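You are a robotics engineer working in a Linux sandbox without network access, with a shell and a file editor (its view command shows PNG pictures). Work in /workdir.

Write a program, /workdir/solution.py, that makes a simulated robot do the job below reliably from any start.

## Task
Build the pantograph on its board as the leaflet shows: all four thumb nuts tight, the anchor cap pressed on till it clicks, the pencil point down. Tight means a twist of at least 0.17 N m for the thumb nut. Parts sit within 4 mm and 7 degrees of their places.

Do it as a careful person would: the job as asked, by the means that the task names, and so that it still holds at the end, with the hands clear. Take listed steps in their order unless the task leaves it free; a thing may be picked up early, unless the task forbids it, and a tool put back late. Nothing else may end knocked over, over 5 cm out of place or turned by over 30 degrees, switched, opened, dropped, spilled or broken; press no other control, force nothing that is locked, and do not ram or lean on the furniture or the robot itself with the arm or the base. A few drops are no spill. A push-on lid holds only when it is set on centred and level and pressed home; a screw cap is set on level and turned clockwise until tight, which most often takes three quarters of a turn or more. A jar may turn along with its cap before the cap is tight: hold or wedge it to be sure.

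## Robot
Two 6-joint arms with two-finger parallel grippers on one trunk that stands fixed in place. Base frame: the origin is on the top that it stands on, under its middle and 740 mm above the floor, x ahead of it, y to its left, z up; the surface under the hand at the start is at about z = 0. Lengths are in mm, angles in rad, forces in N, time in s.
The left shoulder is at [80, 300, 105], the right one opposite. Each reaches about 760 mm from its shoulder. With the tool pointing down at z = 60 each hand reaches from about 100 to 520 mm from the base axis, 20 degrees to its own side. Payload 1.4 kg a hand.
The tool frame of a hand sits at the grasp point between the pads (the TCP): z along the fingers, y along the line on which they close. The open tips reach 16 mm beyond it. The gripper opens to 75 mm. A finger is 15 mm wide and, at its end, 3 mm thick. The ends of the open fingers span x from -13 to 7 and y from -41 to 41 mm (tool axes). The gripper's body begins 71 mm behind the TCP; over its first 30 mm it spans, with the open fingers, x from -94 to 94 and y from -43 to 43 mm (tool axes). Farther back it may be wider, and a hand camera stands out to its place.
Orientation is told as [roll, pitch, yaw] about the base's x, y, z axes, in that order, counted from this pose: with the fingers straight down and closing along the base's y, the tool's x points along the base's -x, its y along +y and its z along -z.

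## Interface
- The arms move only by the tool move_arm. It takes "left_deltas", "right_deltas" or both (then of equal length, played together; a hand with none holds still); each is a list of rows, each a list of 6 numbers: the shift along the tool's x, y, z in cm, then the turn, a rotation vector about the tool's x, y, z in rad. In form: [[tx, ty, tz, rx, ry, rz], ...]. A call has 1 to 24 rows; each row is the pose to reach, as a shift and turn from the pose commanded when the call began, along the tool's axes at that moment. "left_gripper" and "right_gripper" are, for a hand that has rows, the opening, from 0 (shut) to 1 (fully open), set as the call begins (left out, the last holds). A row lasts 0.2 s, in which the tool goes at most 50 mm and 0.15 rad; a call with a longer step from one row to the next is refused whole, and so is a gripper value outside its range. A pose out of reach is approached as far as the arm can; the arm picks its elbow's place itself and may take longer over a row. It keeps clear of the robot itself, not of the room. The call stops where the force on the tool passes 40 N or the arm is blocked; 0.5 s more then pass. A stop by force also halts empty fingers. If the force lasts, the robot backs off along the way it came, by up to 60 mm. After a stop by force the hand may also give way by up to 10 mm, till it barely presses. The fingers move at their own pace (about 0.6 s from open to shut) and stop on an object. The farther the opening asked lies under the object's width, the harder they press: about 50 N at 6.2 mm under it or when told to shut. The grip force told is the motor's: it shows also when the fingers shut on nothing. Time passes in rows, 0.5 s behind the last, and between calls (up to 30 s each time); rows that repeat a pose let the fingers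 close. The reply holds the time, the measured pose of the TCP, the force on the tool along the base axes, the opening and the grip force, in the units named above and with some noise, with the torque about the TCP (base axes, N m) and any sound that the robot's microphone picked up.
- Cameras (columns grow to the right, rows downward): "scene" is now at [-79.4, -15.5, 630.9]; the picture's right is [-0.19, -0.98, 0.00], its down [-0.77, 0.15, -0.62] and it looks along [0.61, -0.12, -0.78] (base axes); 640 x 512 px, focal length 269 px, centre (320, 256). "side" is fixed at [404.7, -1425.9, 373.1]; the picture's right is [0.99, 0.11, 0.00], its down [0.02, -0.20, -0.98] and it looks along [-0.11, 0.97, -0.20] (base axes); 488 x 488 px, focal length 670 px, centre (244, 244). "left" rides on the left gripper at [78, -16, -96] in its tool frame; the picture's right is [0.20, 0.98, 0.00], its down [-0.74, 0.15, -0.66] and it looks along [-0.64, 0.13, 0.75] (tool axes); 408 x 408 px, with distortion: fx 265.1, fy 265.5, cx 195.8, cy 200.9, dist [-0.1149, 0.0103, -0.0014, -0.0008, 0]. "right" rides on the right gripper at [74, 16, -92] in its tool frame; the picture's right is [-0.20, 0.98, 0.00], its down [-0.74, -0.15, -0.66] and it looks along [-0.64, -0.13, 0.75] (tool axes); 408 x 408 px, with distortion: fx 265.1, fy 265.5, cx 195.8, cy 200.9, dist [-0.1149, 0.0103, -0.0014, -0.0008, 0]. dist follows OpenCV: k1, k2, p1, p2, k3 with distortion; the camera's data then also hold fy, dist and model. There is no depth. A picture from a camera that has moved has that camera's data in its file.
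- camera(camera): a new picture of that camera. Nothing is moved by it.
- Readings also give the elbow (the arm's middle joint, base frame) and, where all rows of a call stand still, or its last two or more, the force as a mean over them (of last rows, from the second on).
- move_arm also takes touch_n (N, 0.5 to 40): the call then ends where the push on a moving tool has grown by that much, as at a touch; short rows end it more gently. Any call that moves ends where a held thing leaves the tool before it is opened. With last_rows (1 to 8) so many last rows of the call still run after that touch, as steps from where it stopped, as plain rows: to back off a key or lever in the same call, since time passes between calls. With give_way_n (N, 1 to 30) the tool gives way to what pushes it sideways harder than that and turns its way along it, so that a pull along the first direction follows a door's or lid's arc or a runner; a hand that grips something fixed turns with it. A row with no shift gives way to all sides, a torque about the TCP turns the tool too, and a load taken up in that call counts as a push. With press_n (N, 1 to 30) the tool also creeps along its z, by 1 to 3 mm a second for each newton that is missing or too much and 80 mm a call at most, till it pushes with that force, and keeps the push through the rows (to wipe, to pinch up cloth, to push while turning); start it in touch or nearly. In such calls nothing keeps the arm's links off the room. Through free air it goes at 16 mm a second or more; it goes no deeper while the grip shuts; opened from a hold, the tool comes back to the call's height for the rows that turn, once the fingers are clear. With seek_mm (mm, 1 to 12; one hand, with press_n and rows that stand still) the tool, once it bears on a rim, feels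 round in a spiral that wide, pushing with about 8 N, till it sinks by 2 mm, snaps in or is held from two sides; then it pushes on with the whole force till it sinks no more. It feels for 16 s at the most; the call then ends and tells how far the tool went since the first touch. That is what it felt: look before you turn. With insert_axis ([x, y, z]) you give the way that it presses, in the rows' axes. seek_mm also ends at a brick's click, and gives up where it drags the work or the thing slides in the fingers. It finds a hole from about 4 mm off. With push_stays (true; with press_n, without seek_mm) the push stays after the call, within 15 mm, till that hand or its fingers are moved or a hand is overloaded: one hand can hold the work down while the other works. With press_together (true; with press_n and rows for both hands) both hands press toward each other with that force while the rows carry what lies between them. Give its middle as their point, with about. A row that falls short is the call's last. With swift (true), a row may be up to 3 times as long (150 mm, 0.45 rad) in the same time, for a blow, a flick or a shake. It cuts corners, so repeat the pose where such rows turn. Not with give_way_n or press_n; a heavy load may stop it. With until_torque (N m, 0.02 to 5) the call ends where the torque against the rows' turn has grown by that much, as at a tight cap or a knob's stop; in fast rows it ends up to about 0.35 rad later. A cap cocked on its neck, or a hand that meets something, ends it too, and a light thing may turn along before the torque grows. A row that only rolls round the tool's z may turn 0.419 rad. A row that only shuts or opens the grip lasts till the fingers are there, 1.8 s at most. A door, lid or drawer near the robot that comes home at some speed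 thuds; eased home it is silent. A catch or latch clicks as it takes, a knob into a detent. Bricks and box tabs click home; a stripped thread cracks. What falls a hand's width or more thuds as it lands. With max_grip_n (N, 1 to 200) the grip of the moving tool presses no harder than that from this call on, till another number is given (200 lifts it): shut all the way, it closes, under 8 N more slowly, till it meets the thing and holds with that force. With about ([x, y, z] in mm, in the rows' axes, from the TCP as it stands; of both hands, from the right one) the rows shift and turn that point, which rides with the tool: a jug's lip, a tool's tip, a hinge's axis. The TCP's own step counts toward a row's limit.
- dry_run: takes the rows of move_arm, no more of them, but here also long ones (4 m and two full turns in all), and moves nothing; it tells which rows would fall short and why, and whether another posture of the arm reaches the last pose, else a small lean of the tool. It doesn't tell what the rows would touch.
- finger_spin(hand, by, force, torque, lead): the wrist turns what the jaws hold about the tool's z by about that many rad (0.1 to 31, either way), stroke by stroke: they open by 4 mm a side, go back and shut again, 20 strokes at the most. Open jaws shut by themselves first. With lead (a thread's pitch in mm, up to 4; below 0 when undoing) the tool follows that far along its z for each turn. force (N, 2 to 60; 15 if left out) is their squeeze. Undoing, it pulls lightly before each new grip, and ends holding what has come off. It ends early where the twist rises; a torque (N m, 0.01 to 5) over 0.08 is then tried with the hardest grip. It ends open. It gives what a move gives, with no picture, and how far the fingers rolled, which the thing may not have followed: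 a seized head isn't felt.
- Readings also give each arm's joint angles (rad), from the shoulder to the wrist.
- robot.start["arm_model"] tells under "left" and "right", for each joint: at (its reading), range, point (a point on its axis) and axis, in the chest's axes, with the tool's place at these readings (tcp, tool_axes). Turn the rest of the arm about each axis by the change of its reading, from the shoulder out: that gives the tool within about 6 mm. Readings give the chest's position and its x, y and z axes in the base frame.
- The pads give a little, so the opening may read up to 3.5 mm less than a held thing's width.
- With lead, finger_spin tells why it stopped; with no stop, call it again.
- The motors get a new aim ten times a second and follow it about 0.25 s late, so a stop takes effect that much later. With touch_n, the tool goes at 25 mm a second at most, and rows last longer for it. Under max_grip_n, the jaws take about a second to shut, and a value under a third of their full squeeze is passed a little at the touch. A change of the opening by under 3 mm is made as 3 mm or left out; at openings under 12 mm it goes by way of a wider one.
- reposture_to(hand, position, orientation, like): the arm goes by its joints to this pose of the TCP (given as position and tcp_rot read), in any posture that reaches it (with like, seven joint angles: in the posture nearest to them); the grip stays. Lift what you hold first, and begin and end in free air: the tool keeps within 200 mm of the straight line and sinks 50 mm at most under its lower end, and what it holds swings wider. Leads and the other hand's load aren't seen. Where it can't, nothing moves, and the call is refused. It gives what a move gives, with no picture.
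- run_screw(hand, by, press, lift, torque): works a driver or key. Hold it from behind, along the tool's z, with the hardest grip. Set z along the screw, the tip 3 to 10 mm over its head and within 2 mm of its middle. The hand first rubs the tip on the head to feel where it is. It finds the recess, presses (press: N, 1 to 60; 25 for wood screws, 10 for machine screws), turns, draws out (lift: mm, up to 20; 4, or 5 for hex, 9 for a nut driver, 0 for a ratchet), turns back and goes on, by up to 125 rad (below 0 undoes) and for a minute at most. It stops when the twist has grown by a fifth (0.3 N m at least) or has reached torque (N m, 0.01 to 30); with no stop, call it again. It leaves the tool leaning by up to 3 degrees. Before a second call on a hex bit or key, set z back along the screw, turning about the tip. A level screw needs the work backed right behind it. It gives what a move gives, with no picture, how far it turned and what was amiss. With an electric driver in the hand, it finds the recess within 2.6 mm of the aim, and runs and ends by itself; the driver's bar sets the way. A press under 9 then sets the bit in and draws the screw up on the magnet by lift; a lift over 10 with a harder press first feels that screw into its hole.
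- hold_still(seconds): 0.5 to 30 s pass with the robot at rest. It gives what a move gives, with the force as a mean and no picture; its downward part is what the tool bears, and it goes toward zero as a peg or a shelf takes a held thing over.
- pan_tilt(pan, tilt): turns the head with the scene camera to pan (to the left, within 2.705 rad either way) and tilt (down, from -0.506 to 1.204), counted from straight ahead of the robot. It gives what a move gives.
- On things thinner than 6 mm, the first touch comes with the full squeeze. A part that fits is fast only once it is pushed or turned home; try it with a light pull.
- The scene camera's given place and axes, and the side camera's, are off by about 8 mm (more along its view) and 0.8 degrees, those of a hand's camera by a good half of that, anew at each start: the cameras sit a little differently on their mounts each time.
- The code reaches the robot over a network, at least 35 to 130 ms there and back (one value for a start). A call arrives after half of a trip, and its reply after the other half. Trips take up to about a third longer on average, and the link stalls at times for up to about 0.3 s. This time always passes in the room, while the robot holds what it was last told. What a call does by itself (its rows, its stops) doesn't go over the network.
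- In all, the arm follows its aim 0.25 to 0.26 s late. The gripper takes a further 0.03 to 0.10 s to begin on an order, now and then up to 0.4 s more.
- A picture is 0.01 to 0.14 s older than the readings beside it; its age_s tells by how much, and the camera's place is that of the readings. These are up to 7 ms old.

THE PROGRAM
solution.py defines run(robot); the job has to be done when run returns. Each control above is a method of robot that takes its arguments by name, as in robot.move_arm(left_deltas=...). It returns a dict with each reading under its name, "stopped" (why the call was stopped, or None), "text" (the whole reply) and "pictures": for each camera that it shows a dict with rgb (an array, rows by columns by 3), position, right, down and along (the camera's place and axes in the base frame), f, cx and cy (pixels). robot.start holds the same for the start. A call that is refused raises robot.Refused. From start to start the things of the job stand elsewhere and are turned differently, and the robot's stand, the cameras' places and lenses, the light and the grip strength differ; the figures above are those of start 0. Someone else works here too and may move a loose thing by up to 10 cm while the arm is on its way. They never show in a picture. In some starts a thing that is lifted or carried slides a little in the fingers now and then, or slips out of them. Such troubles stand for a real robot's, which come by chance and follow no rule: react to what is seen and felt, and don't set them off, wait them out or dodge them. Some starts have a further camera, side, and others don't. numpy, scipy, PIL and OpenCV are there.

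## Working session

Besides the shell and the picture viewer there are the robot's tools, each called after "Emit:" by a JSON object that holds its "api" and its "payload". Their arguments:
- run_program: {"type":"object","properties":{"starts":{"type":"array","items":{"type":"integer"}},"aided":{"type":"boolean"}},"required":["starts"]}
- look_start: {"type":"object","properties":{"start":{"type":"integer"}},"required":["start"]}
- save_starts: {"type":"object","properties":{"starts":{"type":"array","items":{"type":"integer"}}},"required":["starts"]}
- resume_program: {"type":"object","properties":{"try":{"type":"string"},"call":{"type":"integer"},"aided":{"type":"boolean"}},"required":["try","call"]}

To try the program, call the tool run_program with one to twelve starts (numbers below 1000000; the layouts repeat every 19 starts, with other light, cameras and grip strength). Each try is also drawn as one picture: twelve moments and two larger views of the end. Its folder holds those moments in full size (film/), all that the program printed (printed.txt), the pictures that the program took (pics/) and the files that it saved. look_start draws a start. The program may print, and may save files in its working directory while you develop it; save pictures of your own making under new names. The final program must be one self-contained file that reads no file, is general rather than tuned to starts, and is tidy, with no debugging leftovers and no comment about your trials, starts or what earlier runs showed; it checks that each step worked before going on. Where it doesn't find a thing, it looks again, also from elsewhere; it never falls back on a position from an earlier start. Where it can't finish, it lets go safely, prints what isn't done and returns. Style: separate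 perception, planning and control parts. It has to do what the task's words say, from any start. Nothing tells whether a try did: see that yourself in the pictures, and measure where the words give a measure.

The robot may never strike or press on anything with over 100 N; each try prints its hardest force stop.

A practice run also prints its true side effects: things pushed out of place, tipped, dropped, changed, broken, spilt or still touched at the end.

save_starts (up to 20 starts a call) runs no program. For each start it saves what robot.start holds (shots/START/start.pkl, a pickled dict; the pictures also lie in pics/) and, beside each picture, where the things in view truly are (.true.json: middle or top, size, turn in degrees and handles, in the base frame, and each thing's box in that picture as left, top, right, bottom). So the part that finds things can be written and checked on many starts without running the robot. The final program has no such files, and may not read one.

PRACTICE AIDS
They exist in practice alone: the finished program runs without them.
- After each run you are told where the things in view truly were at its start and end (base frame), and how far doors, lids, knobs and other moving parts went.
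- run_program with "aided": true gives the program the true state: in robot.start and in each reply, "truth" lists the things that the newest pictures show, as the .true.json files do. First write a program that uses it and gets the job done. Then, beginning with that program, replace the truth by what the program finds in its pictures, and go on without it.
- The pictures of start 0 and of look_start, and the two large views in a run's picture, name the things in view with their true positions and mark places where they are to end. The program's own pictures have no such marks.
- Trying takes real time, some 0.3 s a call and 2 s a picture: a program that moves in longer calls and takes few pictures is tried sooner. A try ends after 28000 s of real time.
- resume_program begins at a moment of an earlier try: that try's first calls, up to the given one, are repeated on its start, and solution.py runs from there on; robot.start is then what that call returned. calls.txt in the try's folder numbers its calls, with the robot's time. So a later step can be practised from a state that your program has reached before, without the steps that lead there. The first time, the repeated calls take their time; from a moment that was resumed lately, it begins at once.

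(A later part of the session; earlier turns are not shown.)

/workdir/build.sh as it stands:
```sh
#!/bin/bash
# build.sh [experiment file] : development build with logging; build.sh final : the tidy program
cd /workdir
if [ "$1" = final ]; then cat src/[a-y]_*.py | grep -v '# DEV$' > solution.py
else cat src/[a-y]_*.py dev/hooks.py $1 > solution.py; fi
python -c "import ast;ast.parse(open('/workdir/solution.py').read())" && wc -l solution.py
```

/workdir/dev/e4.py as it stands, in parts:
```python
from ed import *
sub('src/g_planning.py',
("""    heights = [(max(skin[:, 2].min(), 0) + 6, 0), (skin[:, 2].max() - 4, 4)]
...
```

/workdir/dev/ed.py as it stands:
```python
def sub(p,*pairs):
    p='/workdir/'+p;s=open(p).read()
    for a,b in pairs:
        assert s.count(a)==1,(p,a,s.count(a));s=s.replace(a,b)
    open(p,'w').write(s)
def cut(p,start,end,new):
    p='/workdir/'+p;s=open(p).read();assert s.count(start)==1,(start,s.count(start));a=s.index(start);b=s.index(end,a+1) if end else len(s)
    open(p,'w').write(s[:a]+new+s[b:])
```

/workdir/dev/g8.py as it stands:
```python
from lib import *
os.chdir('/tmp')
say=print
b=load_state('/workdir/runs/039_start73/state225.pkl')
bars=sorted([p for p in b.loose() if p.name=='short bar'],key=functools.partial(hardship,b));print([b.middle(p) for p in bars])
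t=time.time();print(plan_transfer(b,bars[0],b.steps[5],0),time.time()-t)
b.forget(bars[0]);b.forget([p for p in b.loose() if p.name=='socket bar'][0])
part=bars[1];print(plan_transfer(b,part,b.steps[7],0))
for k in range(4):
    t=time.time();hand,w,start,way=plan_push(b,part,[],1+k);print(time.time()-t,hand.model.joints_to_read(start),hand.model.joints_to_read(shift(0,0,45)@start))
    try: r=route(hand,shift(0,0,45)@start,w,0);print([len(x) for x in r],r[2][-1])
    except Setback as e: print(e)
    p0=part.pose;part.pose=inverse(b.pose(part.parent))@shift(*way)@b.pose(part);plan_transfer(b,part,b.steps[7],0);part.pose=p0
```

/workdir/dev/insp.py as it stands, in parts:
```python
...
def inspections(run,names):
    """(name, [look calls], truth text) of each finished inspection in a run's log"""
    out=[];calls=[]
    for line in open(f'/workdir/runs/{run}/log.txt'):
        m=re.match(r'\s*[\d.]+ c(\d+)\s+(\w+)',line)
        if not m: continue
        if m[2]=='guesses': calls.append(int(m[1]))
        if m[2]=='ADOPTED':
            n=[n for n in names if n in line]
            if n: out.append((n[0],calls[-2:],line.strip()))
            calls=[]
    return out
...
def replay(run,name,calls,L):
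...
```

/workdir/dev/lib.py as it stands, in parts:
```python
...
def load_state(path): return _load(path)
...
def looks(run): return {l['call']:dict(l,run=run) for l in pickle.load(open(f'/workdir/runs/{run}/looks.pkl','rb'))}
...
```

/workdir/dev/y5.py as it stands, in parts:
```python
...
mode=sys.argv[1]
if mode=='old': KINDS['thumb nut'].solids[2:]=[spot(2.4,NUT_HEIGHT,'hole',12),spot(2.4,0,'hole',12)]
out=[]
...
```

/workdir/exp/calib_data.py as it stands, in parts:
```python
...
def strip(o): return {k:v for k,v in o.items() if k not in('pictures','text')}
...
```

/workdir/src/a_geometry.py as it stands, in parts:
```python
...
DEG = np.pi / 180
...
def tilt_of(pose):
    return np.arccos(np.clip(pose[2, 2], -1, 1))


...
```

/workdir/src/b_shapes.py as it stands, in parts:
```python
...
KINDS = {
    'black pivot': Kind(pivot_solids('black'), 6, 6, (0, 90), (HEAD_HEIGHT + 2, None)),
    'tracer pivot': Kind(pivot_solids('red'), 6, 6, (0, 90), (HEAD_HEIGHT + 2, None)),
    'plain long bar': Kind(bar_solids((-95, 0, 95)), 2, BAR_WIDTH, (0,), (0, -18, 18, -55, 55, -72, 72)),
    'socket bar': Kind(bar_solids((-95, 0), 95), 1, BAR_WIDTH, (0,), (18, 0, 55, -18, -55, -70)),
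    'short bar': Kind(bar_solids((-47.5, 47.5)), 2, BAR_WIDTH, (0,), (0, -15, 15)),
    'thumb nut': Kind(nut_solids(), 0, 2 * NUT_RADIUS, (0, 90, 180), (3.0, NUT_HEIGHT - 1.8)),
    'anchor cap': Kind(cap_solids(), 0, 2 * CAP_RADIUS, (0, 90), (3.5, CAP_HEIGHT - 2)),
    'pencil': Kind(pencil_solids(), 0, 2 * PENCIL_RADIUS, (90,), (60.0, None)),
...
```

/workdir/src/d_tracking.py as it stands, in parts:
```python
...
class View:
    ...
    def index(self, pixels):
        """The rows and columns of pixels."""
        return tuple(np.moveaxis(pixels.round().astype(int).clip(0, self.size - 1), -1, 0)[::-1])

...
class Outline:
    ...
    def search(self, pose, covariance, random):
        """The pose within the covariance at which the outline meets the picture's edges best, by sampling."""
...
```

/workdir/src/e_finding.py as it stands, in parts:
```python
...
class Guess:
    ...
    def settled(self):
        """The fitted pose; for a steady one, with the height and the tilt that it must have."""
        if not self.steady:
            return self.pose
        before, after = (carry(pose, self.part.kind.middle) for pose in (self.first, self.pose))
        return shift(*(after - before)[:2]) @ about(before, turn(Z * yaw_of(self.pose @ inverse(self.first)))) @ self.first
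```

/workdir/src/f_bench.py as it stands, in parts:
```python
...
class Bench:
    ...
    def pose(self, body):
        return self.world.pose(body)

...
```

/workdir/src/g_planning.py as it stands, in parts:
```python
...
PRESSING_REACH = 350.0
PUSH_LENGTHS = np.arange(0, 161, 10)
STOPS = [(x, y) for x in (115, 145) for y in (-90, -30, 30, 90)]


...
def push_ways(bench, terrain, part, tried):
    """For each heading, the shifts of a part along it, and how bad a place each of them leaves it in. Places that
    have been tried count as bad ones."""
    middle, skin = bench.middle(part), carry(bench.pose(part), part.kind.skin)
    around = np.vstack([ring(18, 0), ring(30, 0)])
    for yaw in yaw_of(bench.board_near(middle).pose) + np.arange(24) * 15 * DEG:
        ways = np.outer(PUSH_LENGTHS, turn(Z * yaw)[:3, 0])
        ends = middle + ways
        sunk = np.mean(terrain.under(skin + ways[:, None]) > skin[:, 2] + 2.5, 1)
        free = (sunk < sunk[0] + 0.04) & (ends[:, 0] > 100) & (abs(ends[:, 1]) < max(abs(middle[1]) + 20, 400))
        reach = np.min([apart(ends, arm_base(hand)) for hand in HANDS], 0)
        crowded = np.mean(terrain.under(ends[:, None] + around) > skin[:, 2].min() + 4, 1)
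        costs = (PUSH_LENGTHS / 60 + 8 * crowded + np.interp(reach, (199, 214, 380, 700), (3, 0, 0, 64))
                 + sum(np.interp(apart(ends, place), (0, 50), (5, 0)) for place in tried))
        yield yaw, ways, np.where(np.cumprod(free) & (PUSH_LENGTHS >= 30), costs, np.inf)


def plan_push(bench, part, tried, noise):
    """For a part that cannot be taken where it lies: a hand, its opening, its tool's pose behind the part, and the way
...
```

```bash
cd /workdir/dev; pkill -f y6.py; cat > y6.py <<'EOF'
exec(open('insp.py').read())
import re
def say(*a): print('    ',re.sub(r'\s+',' ',' '.join(map(str,a))))
for run in sys.argv[1:]:
    run=run.replace('_','_start');L=looks(run);states=sorted(int(re.search(r'state(\d+)',f)[1]) for f in glob.glob(f'/workdir/runs/{run}/state*.pkl'))
    I={calls[-1]:(n,calls) for n,calls,_ in inspections(run,['thumb nut','anchor cap'])}
    for line in open(f'/workdir/runs/{run}/log.txt'):
        if 'PUSH' not in line: continue
        c=int(line.split()[1][1:]);b=load_state(f'/workdir/runs/{run}/state{max(s for s in states if s<c)}.pkl')
        if c not in I: continue
        R,p,G=replay(run,*I[c],L);l=L[c]
        for body,(n,q,par) in zip(b.world.bodies,l['bodies']):
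            if n in KINDS or 'board' in n: body.parent=None;body.pose=q
            if n in KINDS: body.solids=KINDS[n].solids
        part=b.world.bodies[R.world.bodies.index(p)];part.pose=R.pose(G[0].near)@G[0].settled()
        print(run,re.sub(r'\s+',' ',line).strip()[:170],'tilt %.0f'%(tilt_of(part.pose)/DEG),'axis',part.pose[:3,2],flush=True)
        try: plan_push(b,part,[],1)
        except Setback as e: print(e)
EOF
(timeout 560 python y6.py 041_83 041_90 > ../tmp/y6b.txt 2>&1 &); timeout 560 python y6.py 041_88; sleep 20; cat ../tmp/y6b.txt
```

```text
041_start88 1538.6 c853 PUSH thumb nut cost 13.1 right width 12.0 from [ 229.55 -300.29 10.36] tip [ -7.43 -22.97 6. ] z [ 0. 0. -1.] by [ 4.32 69.87 0. ] tilt 90 axis [-1.    0.05  0.  ]
     PUSH thumb nut cost 10.0 right width 0 from [ 229.11 -299.59 12.1 ] tip [ -4.42 -22.92 6. ] z [ 0. 0. -1.] by [ 2.47 39.92 0. ]
041_start88 1582.2 c874 PUSH thumb nut cost 15.0 right width 12.0 from [ 232.06 -238.43 12.06] tip [ 10.47 -21.48 20.17] z [ 0. 0. -1.] by [-17.52 35.96 0. ] tilt 90 axis [-0.99 -0.12 -0.  ]
     PUSH thumb nut cost 8.8 right width 0 from [ 232.25 -237.8 12.11] tip [21.21 -4.5 6.01] z [ 0. 0. -1.] by [-29.93 2.11 0. ]
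041_start88 1629.7 c894 PUSH thumb nut cost 12.6 right width 0 from [ 231.51 -236.99 12.07] tip [-23.68 1.73 6. ] z [-0.2 -0.07 -0.98] by [28.4 -9.68 0. ] tilt 90 axis [-0.96 -0.29 -0.  ]
     PUSH thumb nut cost 8.6 right width 0 from [ 231.5 -236.76 12.1 ] tip [21.76 -4.46 6. ] z [ 0. 0. -1.] by [-29.93 2. 0. ]
041_start88 1677.2 c912 PUSH thumb nut cost 8.5 right width 0 from [ 244.35 -239.95 12.11] tip [-23.33 1.51 6.01] z [ 0. 0. -1.] by [29.94 -1.93 0. ] tilt 90 axis [-0.69 -0.72 -0.  ]
     PUSH thumb nut cost 7.8 right width 12.0 from [ 243.72 -241.1 12.11] tip [22.92 -4.49 6.01] z [-0.2 -0.06 -0.98] by [-29.94 1.93 0. ]
041_start88 1719.2 c929 PUSH thumb nut cost 8.4 right width 0 from [ 263.08 -245.05 12.1 ] tip [-20.76 4.34 6. ] z [ 0. 0. -1.] by [29.94 -1.92 0. ] tilt 90 axis [-0.9  -0.44  0.  ]
     PUSH thumb nut cost 6.5 right width 12.0 from [ 262.99 -245. 12.1 ] tip [22.18 -1.42 6. ] z [-0.2 -0.05 -0.98] by [-49.9 3.2 0. ]
041_start88 1758.9 c946 PUSH thumb nut cost 8.8 right width 0 from [ 276.77 -247.52 12.1 ] tip [-15.63 7.01 6. ] z [ 0. 0. -1.] by [39.92 -2.55 0. ] tilt 90 axis [-1.    0.09 -0.  ]
     PUSH thumb nut cost 6.6 right width 12.0 from [ 277.4 -246.6 12.1] tip [20.64 -1.32 6. ] z [-0.2 -0.05 -0.98] by [-59.88 3.84 0. ]
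041_start88 1798.2 c965 PUSH thumb nut cost 5.7 right width 12.0 from [ 299.75 -245.33 12.1 ] tip [22.93 -1.39 6. ] z [ 0.2 0.05 -0.98] by [-29.95 1.82 0. ] tilt 90 axis [-1.    0.06 -0.  ]
     PUSH thumb nut cost 5.3 right width 12.0 from [ 299.88 -245.37 12.1 ] tip [20.46 -1.24 6. ] z [ 0. 0. -1.] by [-29.95 1.82 0. ]
041_start88 1831.3 c980 PUSH thumb nut cost 9.3 right width 0 from [ 272.73 -247.21 12.07] tip [-19.28 4.19 6. ] z [-0.2 -0.05 -0.98] by [29.94 -1.83 0. ] tilt 90 axis [-1.    0.05  0.  ]
     PUSH thumb nut cost 7.3 right width 12.0 from [ 273.2 -244.98 12.1 ] tip [20.51 -1.26 6. ] z [-0.2 -0.05 -0.98] by [-59.89 3.68 0. ]
041_start83 1373.5 c791 PUSH thumb nut cost 11.8 right width 12.0 from [ 342.14 -216.33 12.1 ] tip [23.81 -0.94 20.2 ] z [ 0. 0. -1.] by [-39.97 1.58 0. ] tilt 90 axis [0.27 0.96 0.  ]
     PUSH thumb nut cost 9.4 right width 0 from [ 342.12 -216.22 12.1 ] tip [23.79 -0.94 6. ] z [-0.2 -0.06 -0.98] by [-39.97 1.58 0. ]
041_start83 1405.6 c808 PUSH thumb nut cost 12.3 right width 12.0 from [ 341.11 -216.81 12.1 ] tip [22.51 -7. 20.2 ] z [ 0. 0. -1.] by [-28.65 8.91 0. ] tilt 90 axis [-0.07 -1.   -0.  ]
     PUSH thumb nut cost 9.2 right width 0 from [ 340.45 -217.51 12.1 ] tip [23.33 2.08 6. ] z [ 0. 0. -1.] by [-29.98 1.19 0. ]
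041_start83 1431.8 c821 PUSH thumb nut cost 7.7 right width 12.0 from [ 325.77 -215.64 12.1 ] tip [23.99 2.05 6. ] z [ 0. 0. -1.] by [-39.97 1.58 0. ] tilt 103 axis [ 0.23 -0.95 -0.23]
     PUSH thumb nut cost 8.4 right width 0 from [ 325.68 -215.05 11.4 ] tip [23.84 -0.94 6. ] z [ 0. 0. -1.] by [-29.98 1.19 0. ]
041_start83 1465.4 c839 PUSH thumb nut cost 7.1 right width 12.0 from [ 297.97 -214.19 12.1 ] tip [23.98 2.05 6. ] z [ 0. 0. -1.] by [-29.98 1.19 0. ] tilt 90 axis [ 0.27 -0.96  0.  ]
     PUSH thumb nut cost 8.0 right width 12.0 from [ 298.46 -213.65 12.1 ] tip [24. 2.05 6. ] z [ 0. 0. -1.] by [-29.98 1.19 0. ]
041_start83 1501.2 c855 PUSH thumb nut cost 8.6 right width 12.0 from [ 279.87 -212.88 12.1 ] tip [24.01 2.05 6. ] z [ 0. 0. -1.] by [-29.98 1.19 0. ] tilt 90 axis [ 0.35 -0.94 -0.  ]
     PUSH thumb nut cost 8.4 right width 12.0 from [ 280.56 -212.28 12.1 ] tip [24. 2.05 6. ] z [ 0. 0. -1.] by [-29.98 1.19 0. ]
041_start83 1541.1 c871 PUSH thumb nut cost 11.3 right width 12.0 from [ 259.19 -213.05 12.1 ] tip [23.98 2.06 6. ] z [ 0. 0. -1.] by [-29.98 1.18 0. ] tilt 90 axis [ 0.36 -0.93 -0.  ]
     PUSH thumb nut cost 7.7 right width 12.0 from [ 259.09 -213.2 12.1 ] tip [23.99 2.06 6. ] z [-0.19 -0.08 -0.98] by [-79.94 3.15 0. ]
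041_start83 1584.7 c888 PUSH thumb nut cost 10.8 right width 0 from [ 237.79 -211.62 12.1 ] tip [-23.35 6.92 6. ] z [ 0. 0. -1.] by [29.98 -1.18 0. ] tilt 90 axis [ 0.52 -0.85 -0.  ]
     PUSH thumb nut cost 7.6 right width 12.0 from [ 237.95 -211.9 12.1 ] tip [23.66 2.07 6. ] z [-0.19 -0.09 -0.98] by [-59.95 2.35 0. ]
041_start83 1616.6 c903 PUSH thumb nut cost 10.8 right width 0 from [ 258.11 -209.07 12.1 ] tip [-22.7 3.89 6. ] z [ 0. 0. -1.] by [39.97 -1.57 0. ] tilt 90 axis [ 0.67 -0.74 -0.  ]
     PUSH thumb nut cost 8.3 right width 12.0 from [ 258.07 -209.18 12.1 ] tip [22.79 -0.89 6. ] z [ 0. 0. -1.] by [-39.97 1.57 0. ]
041_start83 1654.9 c920 PUSH thumb nut cost 7.8 right width 12.0 from [ 289.91 -207.89 12.11] tip [25.54 -0.91 6.01] z [ 0.38 0.15 -0.91] by [-29.98 1.07 0. ] tilt 90 axis [ 0.85 -0.52 -0.  ]
     PUSH thumb nut cost 8.0 right width 12.0 from [ 290.22 -207.97 12.11] tip [25.07 -0.89 6.01] z [ 0.38 0.15 -0.91] by [-29.98 1.07 0. ]
041_start83 1693.9 c938 PUSH thumb nut cost 9.9 right width 0 from [ 258.58 -205.71 12.06] tip [-23.77 3.87 6. ] z [ 0. 0. -1.] by [29.98 -1.09 0. ] tilt 0 axis [-0. -0.  1.]
     PUSH thumb nut cost 9.4 right width 0 from [ 258.72 -205.82 9.5 ] tip [23.08 -0.84 6. ] z [ 0. 0. -1.] by [-69.95 2.54 0. ]
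041_start90 1038.5 c586 PUSH thumb nut cost 17.8 right width 12.0 from [ 200.18 -399.22 11.58] tip [19.38 12.51 20.27] z [ 0. 0. -1.] by [-25.21 -16.26 0. ] tilt 49 axis [-0.73  0.2   0.65]
     PUSH thumb nut cost 9.7 right width 0 from [ 199.15 -399.63 10.86] tip [ 7.69 -22.98 6. ] z [ 0. 0. -1.] by [-16.26 25.21 0. ]
041_start90 1076.2 c600 PUSH thumb nut cost 15.4 right width 12.0 from [ 185.2 -401.49 12.07] tip [-10.91 -21.26 6. ] z [ 0. 0. -1.] by [13.7 26.69 0. ] tilt 90 axis [-1.    0.08  0.  ]
     PUSH thumb nut cost 6.3 right width 12.0 from [ 184.88 -401.83 12.1 ] tip [ 7.32 -22.76 6. ] z [-0.32 0.26 -0.91] by [-9.18 28.56 0. ]
041_start90 1104.2 c613 PUSH thumb nut cost 18.1 right width 12.0 from [ 186.34 -382.7 12.02] tip [ -5. -23.15 6. ] z [ 0. 0. -1.] by [ 6.34 29.32 0. ] tilt 90 axis [-0.94 -0.34  0.  ]
     PUSH thumb nut cost 5.5 right width 12.0 from [ 186.77 -382.61 12.1 ] tip [ 1.17 -23.86 6. ] z [-0.17 0.11 -0.98] by [-1.47 29.96 0. ]
041_start90 1137.7 c627 PUSH thumb nut cost 15.6 right width 12.0 from [ 183.91 -365.01 12.09] tip [ 1.83 22.67 6. ] z [-0.18 0.1 -0.98] by [ -6.34 -29.32 0. ] tilt 90 axis [-0.75 -0.66  0.  ]
```

```bash
cd /workdir/dev; pkill -f y6.py; cat > e1.py <<'EOF'
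from ed import *
sub('src/g_planning.py',
 ("np.interp(reach, (199, 214, 380, 700), (3, 0, 0, 64))\n","np.interp(reach, *BAD_REACHES)\n"),
 ("PUSH_LENGTHS = np.arange(0, 161, 10)\n","PUSH_LENGTHS = np.arange(0, 161, 10)\nBAD_REACHES = (100, 165, 199, 214, 380, 700), (25, 3, 3, 0, 0, 64)\n"))
EOF
python e1.py; cd ..; ./build.sh; cp -r src old/src_042; cd dev; python g8.py 2>&1 | cut -c1-200 | head -5; df -h /workdir | tail -1
```

```text
2659 solution.py
[array([232.16, 308.53,  30.  ]), array([175.2 , 314.23,  30.  ])]
<lib.Transfer object at 0x7fa288bb1eb0> 0.17767572402954102
None
11.34622049331665 [ 0.35  0.08  0.75 -0.19  0.13  1.19] [ 0.35 -0.01  0.65  0.01  0.13  1.19]
[1, 3, 2] [ 0.37 -0.19  0.7  -0.06  0.11  1.15]
/dev/vda        252G   21G   61G  26% /
```

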